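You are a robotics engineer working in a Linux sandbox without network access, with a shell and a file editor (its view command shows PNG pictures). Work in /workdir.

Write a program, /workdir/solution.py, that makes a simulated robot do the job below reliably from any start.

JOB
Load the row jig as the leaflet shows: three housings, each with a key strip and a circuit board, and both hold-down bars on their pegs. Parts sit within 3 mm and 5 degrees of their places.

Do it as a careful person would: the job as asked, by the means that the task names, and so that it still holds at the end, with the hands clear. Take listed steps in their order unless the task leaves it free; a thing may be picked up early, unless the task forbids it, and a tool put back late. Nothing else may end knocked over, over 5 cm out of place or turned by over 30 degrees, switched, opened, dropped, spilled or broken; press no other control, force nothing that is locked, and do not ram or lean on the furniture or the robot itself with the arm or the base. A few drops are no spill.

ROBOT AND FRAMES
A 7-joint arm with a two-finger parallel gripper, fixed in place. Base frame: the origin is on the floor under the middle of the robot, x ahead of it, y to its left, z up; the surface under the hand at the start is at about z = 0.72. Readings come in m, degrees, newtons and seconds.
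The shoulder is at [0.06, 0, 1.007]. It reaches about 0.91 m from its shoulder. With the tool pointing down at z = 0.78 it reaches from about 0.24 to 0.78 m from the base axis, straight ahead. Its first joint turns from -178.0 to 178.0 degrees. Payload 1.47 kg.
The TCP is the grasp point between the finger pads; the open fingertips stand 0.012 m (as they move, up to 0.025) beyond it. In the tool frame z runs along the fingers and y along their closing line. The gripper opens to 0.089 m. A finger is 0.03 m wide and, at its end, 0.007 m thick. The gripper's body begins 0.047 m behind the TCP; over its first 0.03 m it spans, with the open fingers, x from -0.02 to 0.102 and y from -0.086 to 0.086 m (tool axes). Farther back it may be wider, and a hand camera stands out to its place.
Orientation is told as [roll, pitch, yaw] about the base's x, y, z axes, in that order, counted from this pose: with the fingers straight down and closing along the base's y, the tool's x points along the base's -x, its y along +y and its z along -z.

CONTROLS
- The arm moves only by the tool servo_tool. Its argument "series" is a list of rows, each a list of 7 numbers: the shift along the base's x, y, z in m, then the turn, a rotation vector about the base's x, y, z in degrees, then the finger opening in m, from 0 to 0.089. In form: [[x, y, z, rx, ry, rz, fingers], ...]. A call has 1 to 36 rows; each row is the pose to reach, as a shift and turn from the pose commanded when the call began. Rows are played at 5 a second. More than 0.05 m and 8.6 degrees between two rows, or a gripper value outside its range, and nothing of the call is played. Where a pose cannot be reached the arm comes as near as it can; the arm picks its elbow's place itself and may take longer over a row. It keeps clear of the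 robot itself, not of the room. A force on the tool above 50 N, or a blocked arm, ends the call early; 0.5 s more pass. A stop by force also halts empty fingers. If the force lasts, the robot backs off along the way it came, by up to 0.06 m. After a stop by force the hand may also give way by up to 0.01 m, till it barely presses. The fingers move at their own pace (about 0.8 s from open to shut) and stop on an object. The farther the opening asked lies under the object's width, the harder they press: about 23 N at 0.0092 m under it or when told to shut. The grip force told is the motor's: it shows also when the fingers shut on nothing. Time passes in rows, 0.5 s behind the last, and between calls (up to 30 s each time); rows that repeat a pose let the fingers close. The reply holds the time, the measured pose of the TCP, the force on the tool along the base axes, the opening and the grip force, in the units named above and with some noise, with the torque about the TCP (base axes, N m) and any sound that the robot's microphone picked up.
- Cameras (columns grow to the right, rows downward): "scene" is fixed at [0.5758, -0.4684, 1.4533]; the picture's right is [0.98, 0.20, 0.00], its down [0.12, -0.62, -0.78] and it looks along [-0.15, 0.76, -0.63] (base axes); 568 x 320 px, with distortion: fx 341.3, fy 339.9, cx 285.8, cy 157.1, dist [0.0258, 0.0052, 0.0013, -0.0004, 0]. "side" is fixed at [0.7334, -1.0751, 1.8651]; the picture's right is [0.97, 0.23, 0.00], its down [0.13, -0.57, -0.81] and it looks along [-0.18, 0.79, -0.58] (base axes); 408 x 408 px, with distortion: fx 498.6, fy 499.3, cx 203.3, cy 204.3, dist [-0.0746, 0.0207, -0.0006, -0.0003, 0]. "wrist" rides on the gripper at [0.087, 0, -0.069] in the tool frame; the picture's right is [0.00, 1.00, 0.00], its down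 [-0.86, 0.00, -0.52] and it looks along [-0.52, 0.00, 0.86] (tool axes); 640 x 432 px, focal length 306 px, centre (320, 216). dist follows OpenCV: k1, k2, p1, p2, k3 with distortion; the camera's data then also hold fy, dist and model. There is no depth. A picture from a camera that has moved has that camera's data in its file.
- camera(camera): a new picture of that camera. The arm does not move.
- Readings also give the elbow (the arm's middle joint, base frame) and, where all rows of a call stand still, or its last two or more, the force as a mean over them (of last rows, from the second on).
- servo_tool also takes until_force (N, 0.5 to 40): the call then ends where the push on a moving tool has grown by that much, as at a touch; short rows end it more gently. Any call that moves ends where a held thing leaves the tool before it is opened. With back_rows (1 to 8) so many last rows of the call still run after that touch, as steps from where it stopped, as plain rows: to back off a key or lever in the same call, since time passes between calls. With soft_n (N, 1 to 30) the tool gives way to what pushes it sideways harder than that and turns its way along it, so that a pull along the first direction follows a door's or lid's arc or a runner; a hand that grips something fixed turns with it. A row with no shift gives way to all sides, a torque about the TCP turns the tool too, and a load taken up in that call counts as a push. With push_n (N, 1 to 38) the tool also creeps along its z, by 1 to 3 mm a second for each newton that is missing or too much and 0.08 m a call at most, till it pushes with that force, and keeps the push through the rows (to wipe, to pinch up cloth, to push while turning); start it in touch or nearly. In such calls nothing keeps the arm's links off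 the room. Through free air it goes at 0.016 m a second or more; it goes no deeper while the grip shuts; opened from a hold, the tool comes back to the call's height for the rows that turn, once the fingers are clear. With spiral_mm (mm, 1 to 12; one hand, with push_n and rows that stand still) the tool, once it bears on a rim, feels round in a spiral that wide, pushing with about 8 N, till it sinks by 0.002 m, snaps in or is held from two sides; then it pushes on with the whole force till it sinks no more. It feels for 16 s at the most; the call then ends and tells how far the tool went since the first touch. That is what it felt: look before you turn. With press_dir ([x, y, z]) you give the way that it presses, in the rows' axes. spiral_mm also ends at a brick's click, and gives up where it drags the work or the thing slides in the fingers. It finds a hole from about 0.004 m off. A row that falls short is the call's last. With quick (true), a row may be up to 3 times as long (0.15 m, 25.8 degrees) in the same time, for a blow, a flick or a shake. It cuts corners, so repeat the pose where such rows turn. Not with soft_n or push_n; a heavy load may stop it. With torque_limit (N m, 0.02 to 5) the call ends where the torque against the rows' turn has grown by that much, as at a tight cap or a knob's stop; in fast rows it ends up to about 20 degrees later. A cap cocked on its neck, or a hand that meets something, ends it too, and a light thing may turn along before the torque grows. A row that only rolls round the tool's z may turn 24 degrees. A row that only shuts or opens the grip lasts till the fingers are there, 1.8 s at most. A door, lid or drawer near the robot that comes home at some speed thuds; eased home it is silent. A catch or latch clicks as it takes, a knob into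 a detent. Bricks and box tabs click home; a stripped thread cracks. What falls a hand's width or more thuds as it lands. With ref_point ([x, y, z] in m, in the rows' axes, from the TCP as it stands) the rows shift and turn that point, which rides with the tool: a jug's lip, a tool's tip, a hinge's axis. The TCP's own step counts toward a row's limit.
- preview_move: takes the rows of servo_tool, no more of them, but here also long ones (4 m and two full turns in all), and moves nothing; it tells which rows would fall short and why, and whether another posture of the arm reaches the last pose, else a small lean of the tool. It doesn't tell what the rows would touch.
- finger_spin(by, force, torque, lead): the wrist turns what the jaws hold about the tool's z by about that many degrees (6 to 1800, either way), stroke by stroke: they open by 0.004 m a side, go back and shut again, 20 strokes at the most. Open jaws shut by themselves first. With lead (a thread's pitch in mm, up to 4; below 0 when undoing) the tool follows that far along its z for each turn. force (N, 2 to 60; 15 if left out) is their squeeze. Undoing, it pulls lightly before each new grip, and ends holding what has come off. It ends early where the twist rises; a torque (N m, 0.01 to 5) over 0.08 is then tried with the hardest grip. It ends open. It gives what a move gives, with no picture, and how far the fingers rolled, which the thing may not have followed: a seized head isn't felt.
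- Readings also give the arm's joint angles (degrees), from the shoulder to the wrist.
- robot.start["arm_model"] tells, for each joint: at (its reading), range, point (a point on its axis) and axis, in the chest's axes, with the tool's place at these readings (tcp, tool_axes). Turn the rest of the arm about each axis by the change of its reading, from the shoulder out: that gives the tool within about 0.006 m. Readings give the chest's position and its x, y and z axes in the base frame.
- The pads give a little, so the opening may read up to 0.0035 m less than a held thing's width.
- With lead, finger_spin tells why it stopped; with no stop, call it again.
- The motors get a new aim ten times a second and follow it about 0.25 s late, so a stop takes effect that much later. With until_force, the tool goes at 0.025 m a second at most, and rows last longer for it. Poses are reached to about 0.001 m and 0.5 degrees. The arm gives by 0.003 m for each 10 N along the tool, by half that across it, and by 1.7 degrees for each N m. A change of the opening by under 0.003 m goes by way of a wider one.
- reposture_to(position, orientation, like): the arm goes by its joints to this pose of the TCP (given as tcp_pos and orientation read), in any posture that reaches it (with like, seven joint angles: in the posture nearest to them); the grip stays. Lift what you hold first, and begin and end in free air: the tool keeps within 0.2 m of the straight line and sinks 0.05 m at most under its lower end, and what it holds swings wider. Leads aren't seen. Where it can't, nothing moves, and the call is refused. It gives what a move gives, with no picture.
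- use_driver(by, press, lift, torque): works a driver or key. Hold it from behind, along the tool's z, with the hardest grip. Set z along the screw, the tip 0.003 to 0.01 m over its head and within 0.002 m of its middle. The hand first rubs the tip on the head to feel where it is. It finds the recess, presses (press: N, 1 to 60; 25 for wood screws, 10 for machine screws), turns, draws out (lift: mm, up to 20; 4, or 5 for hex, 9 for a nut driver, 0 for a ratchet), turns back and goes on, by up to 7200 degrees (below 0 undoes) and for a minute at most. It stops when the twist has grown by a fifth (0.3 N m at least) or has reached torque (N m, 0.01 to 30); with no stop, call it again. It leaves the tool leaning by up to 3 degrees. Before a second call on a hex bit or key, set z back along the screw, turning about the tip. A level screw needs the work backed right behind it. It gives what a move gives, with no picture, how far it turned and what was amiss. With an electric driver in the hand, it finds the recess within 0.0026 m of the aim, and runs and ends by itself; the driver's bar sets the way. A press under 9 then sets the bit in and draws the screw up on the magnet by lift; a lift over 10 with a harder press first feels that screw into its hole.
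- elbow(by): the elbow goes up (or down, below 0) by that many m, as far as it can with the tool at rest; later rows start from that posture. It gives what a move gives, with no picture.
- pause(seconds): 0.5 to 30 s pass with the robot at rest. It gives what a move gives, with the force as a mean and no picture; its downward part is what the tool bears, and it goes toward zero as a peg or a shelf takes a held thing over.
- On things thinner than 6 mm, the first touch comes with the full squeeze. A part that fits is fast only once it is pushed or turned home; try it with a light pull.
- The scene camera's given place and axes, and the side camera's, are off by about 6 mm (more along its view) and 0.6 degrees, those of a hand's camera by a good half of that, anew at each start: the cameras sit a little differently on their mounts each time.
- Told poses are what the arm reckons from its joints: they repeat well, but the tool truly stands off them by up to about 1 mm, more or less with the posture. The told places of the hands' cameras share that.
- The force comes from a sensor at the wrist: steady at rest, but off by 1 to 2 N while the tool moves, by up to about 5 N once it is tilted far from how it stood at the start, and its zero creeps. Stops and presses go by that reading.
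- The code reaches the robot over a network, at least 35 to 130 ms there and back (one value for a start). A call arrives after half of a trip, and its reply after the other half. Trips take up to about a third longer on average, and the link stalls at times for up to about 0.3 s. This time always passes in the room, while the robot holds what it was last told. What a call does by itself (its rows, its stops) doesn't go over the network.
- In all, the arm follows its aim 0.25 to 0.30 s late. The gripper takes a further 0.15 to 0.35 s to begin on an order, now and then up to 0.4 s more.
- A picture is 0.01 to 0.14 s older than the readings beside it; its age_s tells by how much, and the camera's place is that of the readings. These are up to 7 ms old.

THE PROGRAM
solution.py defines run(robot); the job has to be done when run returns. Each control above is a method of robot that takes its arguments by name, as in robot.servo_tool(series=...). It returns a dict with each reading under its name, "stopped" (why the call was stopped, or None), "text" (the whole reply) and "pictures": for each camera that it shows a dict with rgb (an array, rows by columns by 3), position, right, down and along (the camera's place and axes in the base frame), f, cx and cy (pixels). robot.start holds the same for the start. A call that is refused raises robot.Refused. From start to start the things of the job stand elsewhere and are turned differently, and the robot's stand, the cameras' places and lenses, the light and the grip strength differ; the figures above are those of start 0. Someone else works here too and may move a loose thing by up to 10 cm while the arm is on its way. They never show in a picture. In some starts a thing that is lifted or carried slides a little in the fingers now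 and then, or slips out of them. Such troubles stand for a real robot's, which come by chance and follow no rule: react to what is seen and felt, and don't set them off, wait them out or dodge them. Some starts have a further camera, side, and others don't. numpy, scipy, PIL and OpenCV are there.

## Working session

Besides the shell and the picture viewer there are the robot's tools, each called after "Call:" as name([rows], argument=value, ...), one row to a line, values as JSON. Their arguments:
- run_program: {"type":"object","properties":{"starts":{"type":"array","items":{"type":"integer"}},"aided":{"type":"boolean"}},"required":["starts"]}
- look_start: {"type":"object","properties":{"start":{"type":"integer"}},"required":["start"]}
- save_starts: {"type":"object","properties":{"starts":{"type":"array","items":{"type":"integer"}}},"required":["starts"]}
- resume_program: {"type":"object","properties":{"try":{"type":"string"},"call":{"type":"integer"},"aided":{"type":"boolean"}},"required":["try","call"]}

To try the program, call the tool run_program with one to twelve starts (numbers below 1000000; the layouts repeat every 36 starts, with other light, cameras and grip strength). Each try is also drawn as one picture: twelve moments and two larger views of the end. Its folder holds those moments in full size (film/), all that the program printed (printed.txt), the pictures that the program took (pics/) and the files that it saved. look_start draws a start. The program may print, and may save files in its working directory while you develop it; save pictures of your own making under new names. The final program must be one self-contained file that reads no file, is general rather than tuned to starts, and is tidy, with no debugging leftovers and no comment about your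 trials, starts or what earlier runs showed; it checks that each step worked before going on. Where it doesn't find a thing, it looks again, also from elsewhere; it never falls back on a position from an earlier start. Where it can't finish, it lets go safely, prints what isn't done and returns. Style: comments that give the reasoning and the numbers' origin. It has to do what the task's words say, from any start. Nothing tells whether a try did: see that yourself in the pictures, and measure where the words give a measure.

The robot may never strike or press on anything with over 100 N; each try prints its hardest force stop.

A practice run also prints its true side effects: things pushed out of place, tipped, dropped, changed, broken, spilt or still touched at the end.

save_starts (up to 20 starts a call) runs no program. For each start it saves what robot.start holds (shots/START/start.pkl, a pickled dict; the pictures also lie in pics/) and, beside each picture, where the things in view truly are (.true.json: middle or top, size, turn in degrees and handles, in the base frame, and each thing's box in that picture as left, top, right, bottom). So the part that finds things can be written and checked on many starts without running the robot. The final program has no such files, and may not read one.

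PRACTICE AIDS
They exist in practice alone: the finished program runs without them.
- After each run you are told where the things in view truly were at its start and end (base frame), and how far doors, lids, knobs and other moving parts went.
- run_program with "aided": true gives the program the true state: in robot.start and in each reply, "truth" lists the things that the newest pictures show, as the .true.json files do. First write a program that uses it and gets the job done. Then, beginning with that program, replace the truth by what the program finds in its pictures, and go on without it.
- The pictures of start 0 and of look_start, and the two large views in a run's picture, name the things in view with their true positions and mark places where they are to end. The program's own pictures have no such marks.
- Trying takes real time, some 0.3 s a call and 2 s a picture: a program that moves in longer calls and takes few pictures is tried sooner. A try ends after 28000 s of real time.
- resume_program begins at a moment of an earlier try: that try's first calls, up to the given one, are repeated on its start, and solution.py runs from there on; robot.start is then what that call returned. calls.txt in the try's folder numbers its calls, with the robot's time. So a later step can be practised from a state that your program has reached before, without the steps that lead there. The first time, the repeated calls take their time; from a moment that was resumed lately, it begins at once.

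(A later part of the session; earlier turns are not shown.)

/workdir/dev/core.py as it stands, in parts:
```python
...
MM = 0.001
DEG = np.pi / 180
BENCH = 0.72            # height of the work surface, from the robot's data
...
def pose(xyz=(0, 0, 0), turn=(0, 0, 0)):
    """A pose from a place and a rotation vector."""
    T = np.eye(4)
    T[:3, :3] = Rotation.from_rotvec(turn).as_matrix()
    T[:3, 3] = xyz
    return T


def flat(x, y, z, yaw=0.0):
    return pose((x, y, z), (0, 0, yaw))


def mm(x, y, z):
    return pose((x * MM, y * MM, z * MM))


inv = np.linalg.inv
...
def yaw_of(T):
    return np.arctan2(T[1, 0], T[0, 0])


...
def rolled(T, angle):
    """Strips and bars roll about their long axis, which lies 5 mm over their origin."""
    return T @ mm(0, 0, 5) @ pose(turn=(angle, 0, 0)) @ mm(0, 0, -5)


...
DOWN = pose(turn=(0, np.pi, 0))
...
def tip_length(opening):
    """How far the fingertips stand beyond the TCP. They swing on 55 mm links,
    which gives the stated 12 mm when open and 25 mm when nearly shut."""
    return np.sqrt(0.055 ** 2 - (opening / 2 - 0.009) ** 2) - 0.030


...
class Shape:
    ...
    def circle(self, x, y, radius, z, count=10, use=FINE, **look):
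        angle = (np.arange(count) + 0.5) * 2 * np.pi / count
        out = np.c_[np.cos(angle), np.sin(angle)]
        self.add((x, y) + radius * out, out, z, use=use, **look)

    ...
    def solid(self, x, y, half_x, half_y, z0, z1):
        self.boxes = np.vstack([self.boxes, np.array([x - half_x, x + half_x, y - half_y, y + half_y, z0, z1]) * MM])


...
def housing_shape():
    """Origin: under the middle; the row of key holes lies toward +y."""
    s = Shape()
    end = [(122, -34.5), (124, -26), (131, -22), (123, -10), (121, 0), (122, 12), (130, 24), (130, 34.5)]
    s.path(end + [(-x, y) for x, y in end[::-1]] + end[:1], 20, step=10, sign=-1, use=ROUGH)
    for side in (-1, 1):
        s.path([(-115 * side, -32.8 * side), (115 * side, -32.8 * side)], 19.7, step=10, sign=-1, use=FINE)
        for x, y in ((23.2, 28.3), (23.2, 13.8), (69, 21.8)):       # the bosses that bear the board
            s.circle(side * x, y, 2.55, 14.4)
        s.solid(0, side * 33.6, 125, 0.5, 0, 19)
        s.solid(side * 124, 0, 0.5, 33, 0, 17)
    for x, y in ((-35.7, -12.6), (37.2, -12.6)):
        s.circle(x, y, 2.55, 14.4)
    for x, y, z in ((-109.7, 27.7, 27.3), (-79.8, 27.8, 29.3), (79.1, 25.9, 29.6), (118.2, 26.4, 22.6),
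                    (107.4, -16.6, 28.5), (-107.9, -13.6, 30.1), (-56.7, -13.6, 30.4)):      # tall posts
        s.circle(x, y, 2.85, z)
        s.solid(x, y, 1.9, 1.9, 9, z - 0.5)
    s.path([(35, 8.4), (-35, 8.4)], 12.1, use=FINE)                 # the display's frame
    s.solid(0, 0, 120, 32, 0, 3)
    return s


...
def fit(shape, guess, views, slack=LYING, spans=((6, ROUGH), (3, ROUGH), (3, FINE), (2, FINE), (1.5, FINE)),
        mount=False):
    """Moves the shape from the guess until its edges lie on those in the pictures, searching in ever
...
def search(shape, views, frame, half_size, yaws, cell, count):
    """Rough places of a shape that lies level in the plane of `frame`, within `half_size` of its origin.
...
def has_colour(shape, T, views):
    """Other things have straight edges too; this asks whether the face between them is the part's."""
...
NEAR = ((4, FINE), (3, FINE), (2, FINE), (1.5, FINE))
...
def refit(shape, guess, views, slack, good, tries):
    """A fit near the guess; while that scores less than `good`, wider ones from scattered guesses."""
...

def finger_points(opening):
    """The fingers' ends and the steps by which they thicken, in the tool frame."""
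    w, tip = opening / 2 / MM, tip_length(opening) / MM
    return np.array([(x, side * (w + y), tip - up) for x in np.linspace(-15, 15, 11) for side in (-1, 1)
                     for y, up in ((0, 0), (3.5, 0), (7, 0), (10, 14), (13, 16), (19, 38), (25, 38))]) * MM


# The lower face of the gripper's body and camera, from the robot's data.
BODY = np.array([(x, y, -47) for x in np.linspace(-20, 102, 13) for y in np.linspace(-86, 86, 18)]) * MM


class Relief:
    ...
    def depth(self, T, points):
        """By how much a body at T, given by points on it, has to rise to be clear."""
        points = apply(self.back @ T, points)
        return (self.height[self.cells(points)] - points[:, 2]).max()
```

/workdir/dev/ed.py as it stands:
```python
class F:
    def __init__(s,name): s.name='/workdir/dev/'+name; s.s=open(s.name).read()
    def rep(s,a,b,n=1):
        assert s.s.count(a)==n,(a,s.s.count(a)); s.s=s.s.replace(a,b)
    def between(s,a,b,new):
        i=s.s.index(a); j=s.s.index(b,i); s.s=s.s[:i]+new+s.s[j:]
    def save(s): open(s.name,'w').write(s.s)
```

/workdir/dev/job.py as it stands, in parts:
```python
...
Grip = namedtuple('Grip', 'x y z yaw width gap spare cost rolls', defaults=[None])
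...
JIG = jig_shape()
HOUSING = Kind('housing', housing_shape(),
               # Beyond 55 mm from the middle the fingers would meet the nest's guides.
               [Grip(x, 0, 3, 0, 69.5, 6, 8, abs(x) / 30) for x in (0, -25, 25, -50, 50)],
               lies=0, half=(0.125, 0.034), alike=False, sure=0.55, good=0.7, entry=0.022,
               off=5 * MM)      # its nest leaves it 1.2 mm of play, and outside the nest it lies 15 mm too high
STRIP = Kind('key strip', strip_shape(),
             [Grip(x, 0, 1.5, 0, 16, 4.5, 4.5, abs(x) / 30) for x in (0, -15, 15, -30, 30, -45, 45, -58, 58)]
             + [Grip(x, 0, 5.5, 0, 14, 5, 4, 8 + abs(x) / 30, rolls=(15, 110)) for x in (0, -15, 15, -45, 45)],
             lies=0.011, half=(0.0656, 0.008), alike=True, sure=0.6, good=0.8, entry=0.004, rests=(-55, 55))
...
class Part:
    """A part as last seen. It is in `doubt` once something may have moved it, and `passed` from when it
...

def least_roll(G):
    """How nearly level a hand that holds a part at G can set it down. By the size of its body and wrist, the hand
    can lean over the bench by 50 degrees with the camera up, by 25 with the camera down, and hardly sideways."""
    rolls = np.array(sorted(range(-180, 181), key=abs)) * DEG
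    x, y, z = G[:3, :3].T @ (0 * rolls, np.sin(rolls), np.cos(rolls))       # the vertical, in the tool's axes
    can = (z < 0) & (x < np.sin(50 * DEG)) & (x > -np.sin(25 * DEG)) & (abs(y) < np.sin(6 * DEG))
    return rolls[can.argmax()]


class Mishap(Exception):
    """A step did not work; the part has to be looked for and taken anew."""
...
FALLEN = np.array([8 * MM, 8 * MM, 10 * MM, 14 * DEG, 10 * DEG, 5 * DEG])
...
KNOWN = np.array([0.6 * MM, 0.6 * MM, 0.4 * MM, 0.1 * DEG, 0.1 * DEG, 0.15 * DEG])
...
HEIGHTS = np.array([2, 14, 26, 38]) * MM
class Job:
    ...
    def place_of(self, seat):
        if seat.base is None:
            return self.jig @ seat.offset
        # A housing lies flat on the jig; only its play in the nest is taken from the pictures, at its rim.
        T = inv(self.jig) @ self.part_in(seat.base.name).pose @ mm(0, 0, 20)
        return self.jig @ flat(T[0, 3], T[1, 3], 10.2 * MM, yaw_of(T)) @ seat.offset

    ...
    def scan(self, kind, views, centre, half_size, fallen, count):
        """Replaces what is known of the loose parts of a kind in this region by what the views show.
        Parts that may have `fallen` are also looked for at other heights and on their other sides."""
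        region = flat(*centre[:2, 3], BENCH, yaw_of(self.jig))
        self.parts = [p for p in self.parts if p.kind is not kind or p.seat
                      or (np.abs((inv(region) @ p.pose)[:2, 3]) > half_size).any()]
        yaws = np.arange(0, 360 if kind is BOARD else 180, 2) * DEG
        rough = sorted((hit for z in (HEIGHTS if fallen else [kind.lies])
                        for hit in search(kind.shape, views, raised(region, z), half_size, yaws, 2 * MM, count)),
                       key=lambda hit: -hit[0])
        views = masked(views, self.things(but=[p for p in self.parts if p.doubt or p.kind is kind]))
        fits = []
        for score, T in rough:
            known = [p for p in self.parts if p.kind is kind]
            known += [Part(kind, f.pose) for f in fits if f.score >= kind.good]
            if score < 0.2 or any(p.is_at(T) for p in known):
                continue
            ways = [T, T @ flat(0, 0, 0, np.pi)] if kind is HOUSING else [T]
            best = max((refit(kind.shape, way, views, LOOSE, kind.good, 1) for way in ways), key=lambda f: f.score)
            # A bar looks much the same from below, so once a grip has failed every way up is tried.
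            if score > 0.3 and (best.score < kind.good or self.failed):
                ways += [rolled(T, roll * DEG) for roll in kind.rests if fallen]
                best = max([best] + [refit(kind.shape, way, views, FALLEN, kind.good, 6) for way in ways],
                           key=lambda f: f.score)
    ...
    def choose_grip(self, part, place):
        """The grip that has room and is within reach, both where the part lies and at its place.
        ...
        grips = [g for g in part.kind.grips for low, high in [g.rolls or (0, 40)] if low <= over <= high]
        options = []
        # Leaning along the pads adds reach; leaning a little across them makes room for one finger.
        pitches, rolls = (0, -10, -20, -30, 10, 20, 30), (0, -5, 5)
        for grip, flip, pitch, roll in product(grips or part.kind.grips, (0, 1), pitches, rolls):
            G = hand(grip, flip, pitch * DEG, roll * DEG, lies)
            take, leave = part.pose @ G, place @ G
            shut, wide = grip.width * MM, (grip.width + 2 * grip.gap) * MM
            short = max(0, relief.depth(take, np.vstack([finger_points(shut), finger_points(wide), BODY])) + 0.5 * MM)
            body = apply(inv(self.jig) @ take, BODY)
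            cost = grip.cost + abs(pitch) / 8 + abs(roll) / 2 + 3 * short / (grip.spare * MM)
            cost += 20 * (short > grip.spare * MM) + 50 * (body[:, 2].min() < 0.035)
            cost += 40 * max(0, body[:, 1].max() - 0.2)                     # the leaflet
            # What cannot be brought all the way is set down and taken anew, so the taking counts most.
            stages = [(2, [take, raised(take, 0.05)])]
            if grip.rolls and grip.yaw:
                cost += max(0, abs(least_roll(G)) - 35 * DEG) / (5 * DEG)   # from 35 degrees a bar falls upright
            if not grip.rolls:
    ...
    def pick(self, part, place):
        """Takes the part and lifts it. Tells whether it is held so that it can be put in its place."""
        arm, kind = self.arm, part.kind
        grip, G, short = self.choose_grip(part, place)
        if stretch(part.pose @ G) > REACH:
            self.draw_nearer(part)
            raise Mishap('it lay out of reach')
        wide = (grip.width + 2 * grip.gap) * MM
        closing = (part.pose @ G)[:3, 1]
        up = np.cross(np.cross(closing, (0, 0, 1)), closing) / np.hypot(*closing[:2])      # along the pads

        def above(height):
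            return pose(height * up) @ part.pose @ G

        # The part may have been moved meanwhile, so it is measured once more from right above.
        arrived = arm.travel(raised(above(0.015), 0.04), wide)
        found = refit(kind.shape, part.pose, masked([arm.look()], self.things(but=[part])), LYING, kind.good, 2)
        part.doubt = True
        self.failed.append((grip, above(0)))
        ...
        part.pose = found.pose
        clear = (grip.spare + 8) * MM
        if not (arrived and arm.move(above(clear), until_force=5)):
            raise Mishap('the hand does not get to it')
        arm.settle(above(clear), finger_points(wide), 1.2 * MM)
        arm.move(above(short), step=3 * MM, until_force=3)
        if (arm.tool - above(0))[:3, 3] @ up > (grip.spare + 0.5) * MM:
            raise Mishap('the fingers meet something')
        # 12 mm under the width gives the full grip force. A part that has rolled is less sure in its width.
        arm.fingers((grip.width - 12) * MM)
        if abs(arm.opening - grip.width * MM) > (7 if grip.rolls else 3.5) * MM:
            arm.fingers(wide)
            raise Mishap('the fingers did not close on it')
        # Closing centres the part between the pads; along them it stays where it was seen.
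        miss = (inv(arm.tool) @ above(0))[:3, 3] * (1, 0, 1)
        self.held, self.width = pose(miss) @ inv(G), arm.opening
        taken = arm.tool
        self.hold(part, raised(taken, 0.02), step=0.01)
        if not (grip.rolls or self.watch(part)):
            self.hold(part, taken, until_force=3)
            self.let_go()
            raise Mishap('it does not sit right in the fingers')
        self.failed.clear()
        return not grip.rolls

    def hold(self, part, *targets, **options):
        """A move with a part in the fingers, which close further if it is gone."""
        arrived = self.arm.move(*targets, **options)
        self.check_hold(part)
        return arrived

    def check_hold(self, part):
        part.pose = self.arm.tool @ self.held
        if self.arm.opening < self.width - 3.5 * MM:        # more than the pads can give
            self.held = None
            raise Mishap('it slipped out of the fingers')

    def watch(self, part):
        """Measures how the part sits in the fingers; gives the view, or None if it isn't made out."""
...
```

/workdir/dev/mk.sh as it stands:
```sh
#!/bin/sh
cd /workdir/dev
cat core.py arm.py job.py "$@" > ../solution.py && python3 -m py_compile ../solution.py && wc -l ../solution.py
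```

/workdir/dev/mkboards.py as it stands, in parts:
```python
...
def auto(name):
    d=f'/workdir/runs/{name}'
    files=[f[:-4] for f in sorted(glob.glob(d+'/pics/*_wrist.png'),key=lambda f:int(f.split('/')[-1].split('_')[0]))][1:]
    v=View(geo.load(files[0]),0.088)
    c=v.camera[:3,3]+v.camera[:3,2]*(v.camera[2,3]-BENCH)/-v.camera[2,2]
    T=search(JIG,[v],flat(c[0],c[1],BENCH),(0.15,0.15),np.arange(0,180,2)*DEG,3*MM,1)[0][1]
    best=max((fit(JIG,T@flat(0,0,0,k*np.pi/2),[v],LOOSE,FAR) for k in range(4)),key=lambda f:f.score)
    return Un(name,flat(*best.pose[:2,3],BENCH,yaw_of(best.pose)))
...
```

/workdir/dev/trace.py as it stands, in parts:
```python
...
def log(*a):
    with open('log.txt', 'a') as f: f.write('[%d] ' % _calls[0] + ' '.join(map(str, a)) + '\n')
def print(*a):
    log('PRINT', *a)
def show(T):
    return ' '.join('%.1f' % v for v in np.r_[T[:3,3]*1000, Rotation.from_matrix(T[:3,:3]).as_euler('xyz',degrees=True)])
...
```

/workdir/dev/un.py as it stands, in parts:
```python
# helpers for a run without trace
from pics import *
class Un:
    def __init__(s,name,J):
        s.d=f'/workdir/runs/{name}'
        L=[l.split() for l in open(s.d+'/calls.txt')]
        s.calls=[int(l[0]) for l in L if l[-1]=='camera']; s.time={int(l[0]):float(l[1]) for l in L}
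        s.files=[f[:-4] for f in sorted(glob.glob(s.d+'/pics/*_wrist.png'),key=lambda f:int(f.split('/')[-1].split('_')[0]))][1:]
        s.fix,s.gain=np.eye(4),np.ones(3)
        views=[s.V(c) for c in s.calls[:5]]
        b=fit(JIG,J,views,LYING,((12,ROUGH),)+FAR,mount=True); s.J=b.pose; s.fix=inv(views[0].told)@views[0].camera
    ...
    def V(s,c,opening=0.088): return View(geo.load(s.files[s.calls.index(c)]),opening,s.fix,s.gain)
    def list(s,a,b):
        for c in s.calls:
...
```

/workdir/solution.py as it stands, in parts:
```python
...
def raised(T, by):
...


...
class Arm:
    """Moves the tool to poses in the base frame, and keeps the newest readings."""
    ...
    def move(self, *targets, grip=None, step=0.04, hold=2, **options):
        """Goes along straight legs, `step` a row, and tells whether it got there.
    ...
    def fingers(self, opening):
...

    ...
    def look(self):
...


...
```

```bash
cd /workdir/dev; cp ../solution.py final_v10.py; cat > x528.py <<'EOF'

def run(robot):
    arm = Arm(robot)
    print(arm.opening, arm.tool[:3, 3], robot.start['contact_force'])
    arm.look()
    for g in (0.019, 0.015, 0.011, 0.002):
        arm.fingers(g); print(g, arm.opening); arm.look()
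    arm.move(raised(arm.tool, 0.02), step=0.01); print(arm.opening); arm.look()
EOF
./mk.sh x528.py
```

```text
1413 ../solution.py
```

Call:
resume_program(try="062_start528", call=216)

```text
start 528: the program ran to its end; ended at 384 s after 11 calls; force stops 0; side effects: row strip0 is still touched; picture: runs/063_start528/film.png
truly, at the start (base frame, m): control panel housing middle [0.151, 0.487, 0.735], turned -41.0 degrees; rubber key strip middle [0.69, 0.233, 0.735], turned -46.0 degrees; display circuit board middle [0.537, 0.085, 0.738], turned -47.0 degrees; control panel housing middle [0.233, 0.566, 0.735], turned -41.0 degrees; rubber key strip middle [0.715, 0.254, 0.735], turned -47.0 degrees; display circuit board middle [0.593, 0.139, 0.738], turned -45.0 degrees; control panel housing middle [0.302, 0.644, 0.735], turned -46.0 degrees; rubber key strip middle [0.741, 0.276, 0.735], turned -46.0 degrees; display circuit board middle [0.65, 0.193, 0.738], turned -47.0 degrees; hold-down bar middle [0.737, 0.117, 0.735], turned -45.0 degrees; hold-down bar middle [0.828, 0.017, 0.735], turned 153.0 degrees; foam parts rest middle [0.63, 0.172, 0.727], turned -46.0 degrees
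truly, at the end (base frame, m): control panel housing middle [0.398, 0.299, 0.745], turned -45.0 degrees; rubber key strip middle [0.406, 0.306, 0.762], turned -45.0 degrees; display circuit board middle [0.537, 0.085, 0.738], turned -47.0 degrees; control panel housing middle [0.46, 0.361, 0.745], turned -45.0 degrees; rubber key strip middle [0.715, 0.254, 0.735], turned -47.0 degrees; display circuit board middle [0.593, 0.139, 0.738], turned -45.0 degrees; control panel housing middle [0.523, 0.423, 0.745], turned -45.0 degrees; rubber key strip middle [0.741, 0.276, 0.735], turned -46.0 degrees; display circuit board middle [0.65, 0.193, 0.738], turned -47.0 degrees; hold-down bar middle [0.737, 0.117, 0.735], turned -45.0 degrees; hold-down bar middle [0.828, 0.017, 0.735], turned 153.0 degrees; foam parts rest middle [0.63, 0.172, 0.727], turned -46.0 degrees; leaflet middle [0.681, 0.548, 0.853], turned -46.0 degrees
truly, parts that move: mailer left inner wall turns from 90 (shut) to 0 (open) degrees: 0 at the start, 0 to 0 on the way, 0 at the end
0.0056 [0.409  0.3101 0.7719] [2.4, 1.8, 2.0]
0.019 0.0189
0.015 0.0147
0.011 0.0125
0.002 0.0061
0.0056
```

```bash
cd /workdir/dev; cat > v1.py <<'EOF'
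import sys,glob,cv2,numpy as np
ims=[]
for run in sys.argv[1:]:
    for f in sorted(glob.glob(f'/workdir/runs/{run}/pics/*_wrist.png'),key=lambda f:int(f.split('/')[-1].split('_')[0]))[-6:]:
        im=cv2.imread(f)[60:400,240:400]; ims.append(cv2.resize(np.clip(im*2.0,0,255).astype(np.uint8),None,fx=1.6,fy=1.6,interpolation=cv2.INTER_CUBIC))
cv2.imwrite('/workdir/view/a.png',np.vstack([np.hstack(ims[i:i+6]) for i in range(0,len(ims),6)]))
EOF
echo ok
```

```text
ok
```

Call:
resume_program(try="062_start528", call=215)

```text
start 528: the program ran to its end; ended at 382 s after 11 calls; force stops 0; side effects: row strip0 is still touched; picture: runs/064_start528/film.png
truly, at the start (base frame, m): control panel housing middle [0.151, 0.487, 0.735], turned -41.0 degrees; rubber key strip middle [0.69, 0.233, 0.735], turned -46.0 degrees; display circuit board middle [0.537, 0.085, 0.738], turned -47.0 degrees; control panel housing middle [0.233, 0.566, 0.735], turned -41.0 degrees; rubber key strip middle [0.715, 0.254, 0.735], turned -47.0 degrees; display circuit board middle [0.593, 0.139, 0.738], turned -45.0 degrees; control panel housing middle [0.302, 0.644, 0.735], turned -46.0 degrees; rubber key strip middle [0.741, 0.276, 0.735], turned -46.0 degrees; display circuit board middle [0.65, 0.193, 0.738], turned -47.0 degrees; hold-down bar middle [0.737, 0.117, 0.735], turned -45.0 degrees; hold-down bar middle [0.828, 0.017, 0.735], turned 153.0 degrees; foam parts rest middle [0.63, 0.172, 0.727], turned -46.0 degrees
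truly, at the end (base frame, m): control panel housing middle [0.397, 0.299, 0.745], turned -45.0 degrees; rubber key strip middle [0.407, 0.307, 0.765], turned -45.0 degrees; display circuit board middle [0.537, 0.085, 0.738], turned -47.0 degrees; control panel housing middle [0.46, 0.361, 0.745], turned -45.0 degrees; rubber key strip middle [0.715, 0.254, 0.735], turned -47.0 degrees; display circuit board middle [0.593, 0.139, 0.738], turned -45.0 degrees; control panel housing middle [0.523, 0.423, 0.745], turned -45.0 degrees; rubber key strip middle [0.741, 0.276, 0.735], turned -46.0 degrees; display circuit board middle [0.65, 0.193, 0.738], turned -47.0 degrees; hold-down bar middle [0.737, 0.117, 0.735], turned -45.0 degrees; hold-down bar middle [0.828, 0.017, 0.735], turned 153.0 degrees; foam parts rest middle [0.63, 0.172, 0.727], turned -46.0 degrees; leaflet middle [0.681, 0.548, 0.853], turned -46.0 degrees
truly, parts that move: mailer left inner wall turns from 90 (shut) to 0 (open) degrees: 0 at the start, 0 to 0 on the way, 0 at the end
0.0243 [0.4079 0.3089 0.7694] [-0.3, -0.1, 0.9]
0.019 0.0184
0.015 0.0157
0.011 0.0109
0.002 0.0048
0.0045
```

```bash
cd /workdir/dev; python3 v1.py 064_start528 063_start528
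```

```text
(no output)
```

View /workdir/view/a.png

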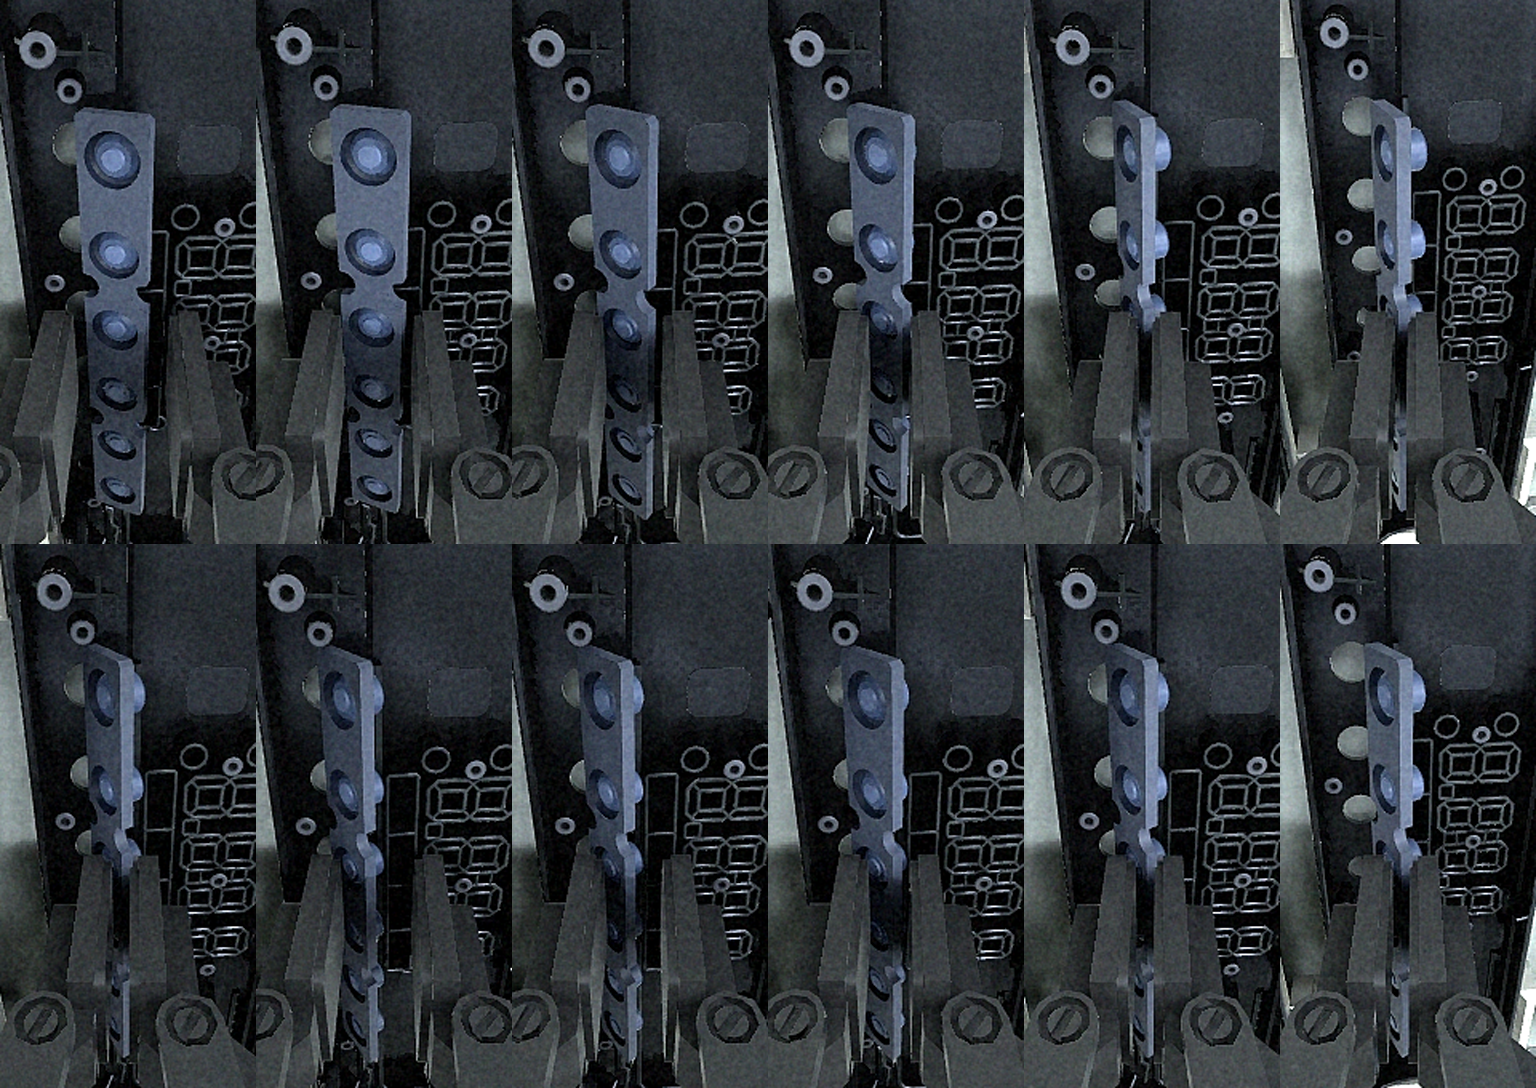

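```bash
cd /workdir/dev; cat > a528b.py <<'EOF'
from mkboards import *
u=auto('062_start528')
J=u.J
place=J@mm(0,-88+21.2,13.7)
vs=[u.V(c) for c in (220,222,224)]
seen=fit(JIG,J,vs,2*KNOWN,NEAR)
for v in vs: v.camera=J@inv(seen.pose)@v.camera
for roll in (-55,-65,-75,-85):
  for dy in (-4,-6,-8):
    for dz in (6,9,12):
        f=refit(STRIP.shape,rolled(place@mm(0,dy,dz),roll*DEG),vs,FALLEN,0.9,0)
        if f.score>0.5: print(roll,dy,dz,round(f.score,2),round(f.seen,2),show(inv(place)@f.pose), has_colour(STRIP.shape,f.pose,vs))
region=flat(*place[:2,3],BENCH,yaw_of(J))
for z in HEIGHTS:
    print(z,[(round(s,2),show(inv(place)@T)[[0,1,2,5]].tolist()) for s,T in search(STRIP.shape,vs,raised(region,z),(0.15,0.15),np.arange(0,180,2)*DEG,2*MM,2)])
print(repr(u.J.tolist()),repr(u.fix.tolist()),u.gain)
EOF
python3 a528b.py
```

```text
-55 -4 6 0.81 3.0 [ -0.1  -9.2   8.  -52.1   0.1   0.1] True
-55 -4 9 0.71 3.0 [  0.2  -8.9  10.  -65.8  -0.5   0. ] True
-55 -4 12 0.65 3.0 [  0.1  -9.   10.9 -65.2   0.7   0.1] True
-55 -6 6 0.81 3.0 [ -0.1  -9.2   8.  -52.1   0.1   0.1] True
-55 -6 9 0.81 3.0 [ -0.1  -9.3   8.  -52.2   0.1   0.1] True
-55 -6 12 0.81 3.0 [ -0.1  -9.3   8.1 -52.1   0.1   0.1] True
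-55 -8 9 0.76 3.0 [ -0.   -9.5   8.2 -53.3   0.3   0.1] True
-55 -8 12 0.82 3.0 [ -0.   -9.3   8.1 -52.3   0.1   0.1] True
-65 -4 6 0.73 3.0 [  0.1  -9.   10.  -65.8  -0.4   0. ] True
-65 -4 9 0.72 3.0 [  0.1  -9.   10.  -65.8  -0.4   0. ] True
-65 -4 12 0.71 3.0 [  0.1  -8.9  10.1 -65.8  -0.4   0. ] True
-65 -6 6 0.81 3.0 [ -0.1  -9.3   8.  -52.2   0.1   0.1] True
-65 -6 9 0.81 3.0 [ -0.1  -9.3   8.  -52.2   0.1   0.1] True
-65 -6 12 0.54 3.0 [  1.8 -10.1  16.2 -66.   -0.    0. ] True
-75 -4 6 0.73 3.0 [  0.1  -9.   10.1 -65.9  -0.4   0. ] True
-75 -4 9 0.72 3.0 [  0.1  -9.   10.  -65.9  -0.4   0. ] True
-75 -4 12 0.71 3.0 [  0.1  -8.9  10.1 -65.8  -0.4   0. ] True
-75 -6 6 0.57 3.0 [  0.   -9.7  10.2 -70.3  -0.1  -0. ] True
-75 -6 9 0.72 3.0 [  0.1  -9.1   9.9 -66.8  -0.4  -0. ] True
-75 -6 12 0.52 3.0 [  1.8 -10.9  17.3 -70.4  -0.3   0. ] True
-75 -8 6 0.5 3.0 [ -0.1 -13.8  12.  -77.   -0.3  -0. ] True
-75 -8 9 0.51 3.0 [ -0.2 -13.8  12.2 -77.2  -0.3  -0. ] True
-75 -8 12 0.5 3.0 [  0.5 -12.6   9.9 -71.1   0.    0.2] True
-85 -4 6 0.54 3.0 [  1.5  -7.6  11.3 -78.7  -0.5  -0. ] True
-85 -4 9 0.54 3.0 [  1.4  -7.7  11.5 -78.4  -0.4   0.1] True
-85 -6 6 0.56 3.0 [  0.   -9.8  10.3 -71.   -0.1  -0. ] True
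-85 -6 9 0.55 3.0 [  0.1 -10.   10.5 -72.3   0.   -0.1] True
-85 -8 9 0.55 1.8 [  0.9 -13.7  18.  -88.   -0.1  -0. ] True
-85 -8 12 0.57 1.8 [  0.6 -13.6  18.  -87.7  -0.2   0. ] True
0.002 [(np.float32(0.27), [-2.0, -6.0, -11.6, -0.0]), (np.float32(0.23), [6.0, -60.0, -11.6, -0.0])]
0.014 [(np.float32(0.29), [-6.0, -6.0, 0.4, -0.0]), (np.float32(0.22), [68.0, -0.0, 0.5, 8.0])]
0.026000000000000002 [(np.float32(0.28), [2.0, -2.0, 12.4, -0.0]), (np.float32(0.2), [-70.0, 2.0, 12.3, 170.0])]
0.038 [(np.float32(0.21), [6.0, -4.0, 24.4, -0.0]), (np.float32(0.2), [118.0, 22.0, 24.5, 86.0])]
[[0.7065673045534506, 0.7076453148874887, 0.0008674409823809279, 0.45984144501495877], [-0.7076452286633906, 0.7065677766476177, -0.00045536049381547823, 0.3610344267897595], [-0.0009351395663272942, -0.0002920976356136173, 0.9999995200963661, 0.7198824251050235], [0.0, 0.0, 0.0, 1.0]] [[0.9999483494680631, 0.007115070226839767, -0.007257697414712854, 0.0025382058228782187], [-0.007107424216336795, 0.9999741600730834, 0.0010787525853209437, -0.0024181207090404055], [0.007265185276744027, -0.0010271133328158806, 0.9999730806982237, -0.007260094825251695], [0.0, 0.0, 0.0, 1.0]] [1.179268  1.0940652 1.0985945]
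```

```bash
cd /workdir/dev; grep -n "def finger_points" core.py arm.py job.py; grep -n "^STRIP = " core.py arm.py job.py; cat > e12.py <<'EOF'
from ed import F
import re
for n in ('core.py','arm.py','job.py'):
    f=F(n)
    if 'def finger_points' in f.s:
        f.between('def finger_points','# The lower face of the gripper','''def finger_points(opening):
    """The fingers' ends and their backs, which thicken upward, in the tool frame.
    The points lie so close that a housing's wall can't pass between those of a leaning finger."""
    w, tip = opening / 2 / MM, tip_length(opening) / MM
    back = [(np.interp(up, (0, 14, 16, 38), (7, 10, 13, 19)), up) for up in (0, 4, 9, 14, 16, 20, 24, 29, 33, 38)]
    return np.array([(x, side * (w + y), tip - up) for x in np.linspace(-15, 15, 11) for side in (-1, 1)
                     for y, up in [(0, 0), (3.5, 0), *back, (25, 38)]]) * MM


''')
    if 'STRIP = Kind' in f.s:
        f.rep("Grip(x, 0, 5.5, 0, 14, 5, 4, 8 + abs(x) / 30, rolls=(15, 110))","Grip(x, 0, 5.5, 0, 12, 6, 4, 8 + abs(x) / 30, rolls=(15, 110))")
    f.save()
f=F('job.py')
f.rep('''        self.parts = [p for p in self.parts if p.kind is not kind or p.seat
                      or (np.abs((inv(region) @ p.pose)[:2, 3]) > half_size).any()]
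''','''        former = [p for p in self.parts if p.kind is kind and not p.seat
                  and (np.abs((inv(region) @ p.pose)[:2, 3]) <= half_size).all()]
        self.parts = [p for p in self.parts if p not in former]
''')
f.rep('''        for score, T in rough:
''','''        for score, T in rough:
            # A part that has rolled shows little of its outline, so where one was last a weak hit counts for more.
            score += 0.1 * any(np.linalg.norm((p.pose - T)[:2, 3]) < 0.03 for p in former)
''')
f.between("        # 12 mm under the width gives the full grip force.","        # Closing centres the part",'''        arm.fingers((grip.width - 12) * MM)         # 12 mm under the width gives the full grip force
        upright = not grip.rolls
        if kind is STRIP and arm.opening < 12.5 * MM:
            upright = False     # a strip may roll onto its edge between the closing pads, and is held by its keys
            arm.fingers(0)
        # A part that has rolled is less sure in its width; but it keeps the fingers from closing.
        if not (arm.grip + 3 * MM < arm.opening < wide - 2 * MM if not upright
                else abs(arm.opening - grip.width * MM) < 3.5 * MM):
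            arm.fingers(wide)
            raise Mishap('the fingers did not close on it')
''')
f.rep("if not (grip.rolls or self.watch(part)):","if upright and not self.watch(part):")
f.rep("        return not grip.rolls\n","        return upright\n")
f.rep("        if self.arm.opening < self.width - 3.5 * MM:        # more than the pads can give","        if self.arm.opening < max(self.width - 3.5 * MM, self.width / 2):       # more than the pads can give")
f.save()
EOF
python3 e12.py
cat > inject2.py <<'EOF'

# ======== dev fault injection: strips fall on the last leg ========
_rng = np.random.default_rng()
_n = {}
_put = Job.put
def _put2(self, part, seat):
    if part.kind is STRIP and _n.get(seat.name, 0) < PER:
        _n[seat.name] = _n.get(seat.name, 0) + 1
        dx, dy, h = _rng.uniform(-1.5, 1.5), _rng.uniform(*YS), _rng.uniform(30, 38)
        self.hold(part, self.place_of(seat) @ mm(dx, dy, h) @ pose(turn=(0, _rng.normal() * 2 * DEG, 0)) @ inv(self.held))
        log('INJECT', seat.name, 'after', len(self.attempts[seat.name]), 'attempts; dy %.1f h %.0f' % (dy, h))
        del self.attempts[seat.name][:-1]
        self.arm.fingers(self.width + 5 * MM); self.arm.fingers(4 * MM)
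        self.check_hold(part)
    return _put(self, part, seat)
Job.put = _put2
_leaflet = leaflet
def leaflet(): return _leaflet()[:6]
EOF
echo "PER = 3; YS = (-15, -4)" > cfg4.py
./mk.sh trace.py cfg4.py inject2.py; grep -n -A22 "arm.fingers((grip.width - 12)" job.py
```

```text
core.py:520:def finger_points(opening):
job.py:26:STRIP = Kind('key strip', strip_shape(),
1530 ../solution.py
430:        arm.fingers((grip.width - 12) * MM)         # 12 mm under the width gives the full grip force
431-        upright = not grip.rolls
432-        if kind is STRIP and arm.opening < 12.5 * MM:
433-            upright = False     # a strip may roll onto its edge between the closing pads, and is held by its keys
434-            arm.fingers(0)
435-        # A part that has rolled is less sure in its width; but it keeps the fingers from closing.
436-        if not (arm.grip + 3 * MM < arm.opening < wide - 2 * MM if not upright
437-                else abs(arm.opening - grip.width * MM) < 3.5 * MM):
438-            arm.fingers(wide)
439-            raise Mishap('the fingers did not close on it')
440-        # Closing centres the part between the pads; along them it stays where it was seen.
441-        miss = (inv(arm.tool) @ above(0))[:3, 3] * (1, 0, 1)
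442-        self.held, self.width = pose(miss) @ inv(G), arm.opening
443-        taken = arm.tool
444-        self.hold(part, raised(taken, 0.02), step=0.01)
445-        if upright and not self.watch(part):
446-            self.hold(part, taken, until_force=3)
447-            self.let_go()
448-            raise Mishap('it does not sit right in the fingers')
449-        self.failed.clear()
450-        return upright
451-
452-    def hold(self, part, *targets, **options):
```

```bash
cd /workdir/dev; cat > e13.py <<'EOF'
from ed import F
f=F('job.py')
f.between("        upright = not grip.rolls\n","            arm.fingers(wide)\n            raise Mishap('the fingers did not close on it')",'''        upright = not grip.rolls
        if upright and kind is STRIP and arm.opening < 12.5 * MM:
            arm.fingers(0)      # it may have rolled onto its edge between the closing pads, and be held by its keys
            upright = False
        # A part that has rolled is less sure in its width, but it keeps the fingers from closing.
        least, most = (grip.width + np.array([-3.5, 3.5])) * MM if upright else (arm.grip + 3 * MM, wide - 2 * MM)
        if not least < arm.opening < most:
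''')
f.rep('''            short = max(0, relief.depth(take, np.vstack([finger_points(shut), finger_points(wide), BODY])) + 0.5 * MM)
''','''            # On a part that has rolled the fingers may close far, and must not pinch what it lies on.
            points = np.vstack([finger_points(w) for w in ((0, shut, wide) if grip.rolls else (shut, wide))] + [BODY])
            short = max(0, relief.depth(take, points) + 0.5 * MM)
''')
f.save()
f=F('core.py')
f.rep('''        for x, y in ((23.2, 28.3), (23.2, 13.8), (69, 21.8)):       # the bosses that bear the board
            s.circle(side * x, y, 2.55, 14.4)
''','''        for x, y in ((23.2, 28.3), (23.2, 13.8), (69, 21.8), (36.45 + side * 0.75, -12.6)):     # the board's bosses
            s.circle(side * x, y, 2.55, 14.4)
            s.solid(side * x, y, 1.5, 1.5, 9, 13.9)
''')
f.rep('''    for x, y in ((-35.7, -12.6), (37.2, -12.6)):
        s.circle(x, y, 2.55, 14.4)
''','')
f.rep('''    s.solid(0, 0, 120, 32, 0, 3)
''','''    s.solid(0, -11, 34, 18.5, 0, 11.5)
    s.solid(0, 0, 120, 32, 0, 3)
''')
f.save()
EOF
python3 e13.py; ./mk.sh trace.py cfg4.py inject2.py; python3 - <<'EOF'
import time
exec(open('/workdir/dev/core.py').read()+open('/workdir/dev/arm.py').read()+open('/workdir/dev/job.py').read())
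class R:
    start=dict(tcp_pos=[0.144,0.39,1.02],orientation=[0,0,0],opening=0.088,stopped=None); start['joint angles']=[0]*7
j=Job(R()); j.jig=flat(0.46,0.361,BENCH,-45*DEG)
for s in j.seats[:3]:
    p=Part(HOUSING,j.place_of(s)); p.seat=s.name; j.parts.append(p)
seat=j.seats[3]; place=j.place_of(seat)
for x,y,z,r in ((0,-11.6,7.1,-21),(0,-9.3,8,-52),(0,-20,8.4,0),(10,-12,10,46),(18,-9.5,8,-36),(10,-11.6,7.1,-21),(0,-13,8.4,0),(0,-10,8.4,5)):
    p=Part(STRIP,place@mm(x,y,z)@pose(turn=(r*DEG,0,0))); t=time.time()
    g,G,short=j.choose_grip(p,place)
    print((x,y,z,r),g,round(short/MM,1),Rotation.from_matrix((inv(j.jig)@p.pose@G@DOWN)[:3,:3]).as_euler('xyz',True).round(),round(time.time()-t,2))
EOF
```

```text
1532 ../solution.py
(0, -11.6, 7.1, -21) Grip(x=0, y=0, z=1.5, yaw=0, width=16, gap=4.5, spare=4.5, cost=0.0, rolls=None) 4.0 [ 16.   0. 180.] 0.33
(0, -9.3, 8, -52) Grip(x=0, y=0, z=5.5, yaw=0, width=12, gap=6, spare=4, cost=8.0, rolls=(15, 110)) 4.0 [  0.  -0. 180.] 0.12
(0, -20, 8.4, 0) Grip(x=0, y=0, z=1.5, yaw=0, width=16, gap=4.5, spare=4.5, cost=0.0, rolls=None) 0.0 [  0.  -0. 180.] 0.22
(10, -12, 10, 46) Grip(x=-15, y=0, z=5.5, yaw=0, width=12, gap=6, spare=4, cost=8.5, rolls=(15, 110)) 0.0 [  0.  -0. 180.] 0.12
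(18, -9.5, 8, -36) Grip(x=0, y=0, z=1.5, yaw=0, width=16, gap=4.5, spare=4.5, cost=0.0, rolls=None) 4.5 [ 31.   0. 180.] 0.33
(10, -11.6, 7.1, -21) Grip(x=-15, y=0, z=1.5, yaw=0, width=16, gap=4.5, spare=4.5, cost=0.5, rolls=None) 4.0 [ 16.   0. 180.] 0.33
(0, -13, 8.4, 0) Grip(x=0, y=0, z=1.5, yaw=0, width=16, gap=4.5, spare=4.5, cost=0.0, rolls=None) 0.0 [  0.  -0. 180.] 0.22
(0, -10, 8.4, 5) Grip(x=0, y=0, z=1.5, yaw=0, width=16, gap=4.5, spare=4.5, cost=0.0, rolls=None) 0.2 [ 5. -0. -0.] 0.23
```

```bash
cd /workdir/dev; cat > e14.py <<'EOF'
from ed import F
f=F('core.py')
f.between('def finger_points','# The lower face of the gripper','''# A finger's end and its back, which thickens upward, counted from the pad's tip. The points lie so close
# that a housing's wall can't pass between those of a leaning finger.
FINGER = np.array([(x, y, -up) for x in np.linspace(-15, 15, 11) for y, up in (
    (0, 0), (3.5, 0), (7, 0), (8, 5), (9, 9), (10, 14), (13, 16), (14, 20), (15, 23), (16, 27), (17, 31), (18, 34),
    (19, 38), (25, 38))]) * MM


def finger_points(opening):
    """Points on both fingers, in the tool frame."""
    finger = FINGER + (0, opening / 2, tip_length(opening))
    return np.vstack([finger, finger * (1, -1, 1)])


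''')
f.save()
f=F('job.py')
f.rep('''            short = max(0, relief.depth(take, points) + 0.5 * MM)
''','''            up, short = along_pads(take), 0
            for _ in range(3):      # a hand that leans toward a wall gains little by stopping short
                short += max(0, relief.depth(pose(short * up) @ take, points) + 0.5 * MM)
''')
f.rep('''        closing = (part.pose @ G)[:3, 1]
        up = np.cross(np.cross(closing, (0, 0, 1)), closing) / np.hypot(*closing[:2])      # along the pads
''','''        up = along_pads(part.pose @ G)
''')
f.rep('''def least_roll(G):''','''def along_pads(T):
    """The steepest way up in the plane of the pads. On it the fingers pass a part without touching it."""
    closing = T[:3, 1]
    return ((0, 0, 1) - closing[2] * closing) / np.hypot(*closing[:2])


def least_roll(G):''')
f.save()
EOF
python3 e14.py; ./mk.sh trace.py cfg4.py inject2.py; cat > g1.py <<'EOF'
import time
exec(open('/workdir/dev/core.py').read()+open('/workdir/dev/arm.py').read()+open('/workdir/dev/job.py').read())
class R:
    start=dict(tcp_pos=[0.144,0.39,1.02],orientation=[0,0,0],opening=0.088,stopped=None); start['joint angles']=[0]*7
j=Job(R()); j.jig=flat(0.46,0.361,BENCH,-45*DEG)
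for s in j.seats[:3]:
    p=Part(HOUSING,j.place_of(s)); p.seat=s.name; j.parts.append(p)
seat=j.seats[3]; place=j.place_of(seat)
for x,y,z,r in ((0,-11.6,7.1,-21),(0,-9.3,8,-52),(0,-20,8.4,0),(10,-12,10,46),(18,-9.5,8,-36),(10,-11.6,7.1,-21),(0,-13,8.4,0),(0,-10,8.4,5),(0,-12.5,8,-12)):
    p=Part(STRIP,place@mm(x,y,z)@pose(turn=(r*DEG,0,0))); t=time.time()
    g,G,short=j.choose_grip(p,place)
    print((x,y,z,r),tuple(g)[:3],g.rolls,round(short/MM,1),Rotation.from_matrix((inv(j.jig)@p.pose@G@DOWN)[:3,:3]).as_euler('xyz',True).round(),round(time.time()-t,2))
EOF
python3 g1.py
```

```text
1543 ../solution.py
(0, -11.6, 7.1, -21) (0, 0, 5.5) (15, 110) 3.8 [  0.  -0. 180.] 0.18
(0, -9.3, 8, -52) (0, 0, 5.5) (15, 110) 4.0 [  0.  -0. 180.] 0.07
(0, -20, 8.4, 0) (0, 0, 1.5) None 0.0 [  0.  -0. 180.] 0.12
(10, -12, 10, 46) (-15, 0, 5.5) (15, 110) 0.0 [  0.  -0. 180.] 0.07
(18, -9.5, 8, -36) (0, 0, 5.5) (15, 110) 4.0 [  0.  -0. 180.] 0.19
(10, -11.6, 7.1, -21) (0, 0, 5.5) (15, 110) 3.8 [  0.  -0. 180.] 0.18
(0, -13, 8.4, 0) (0, 0, 1.5) None 0.0 [  0.  -0. 180.] 0.12
(0, -10, 8.4, 5) (0, 0, 1.5) None 0.2 [ 5. -0. -0.] 0.12
(0, -12.5, 8, -12) (0, 0, 1.5) None 2.1 [ 12.   0. 180.] 0.12
```

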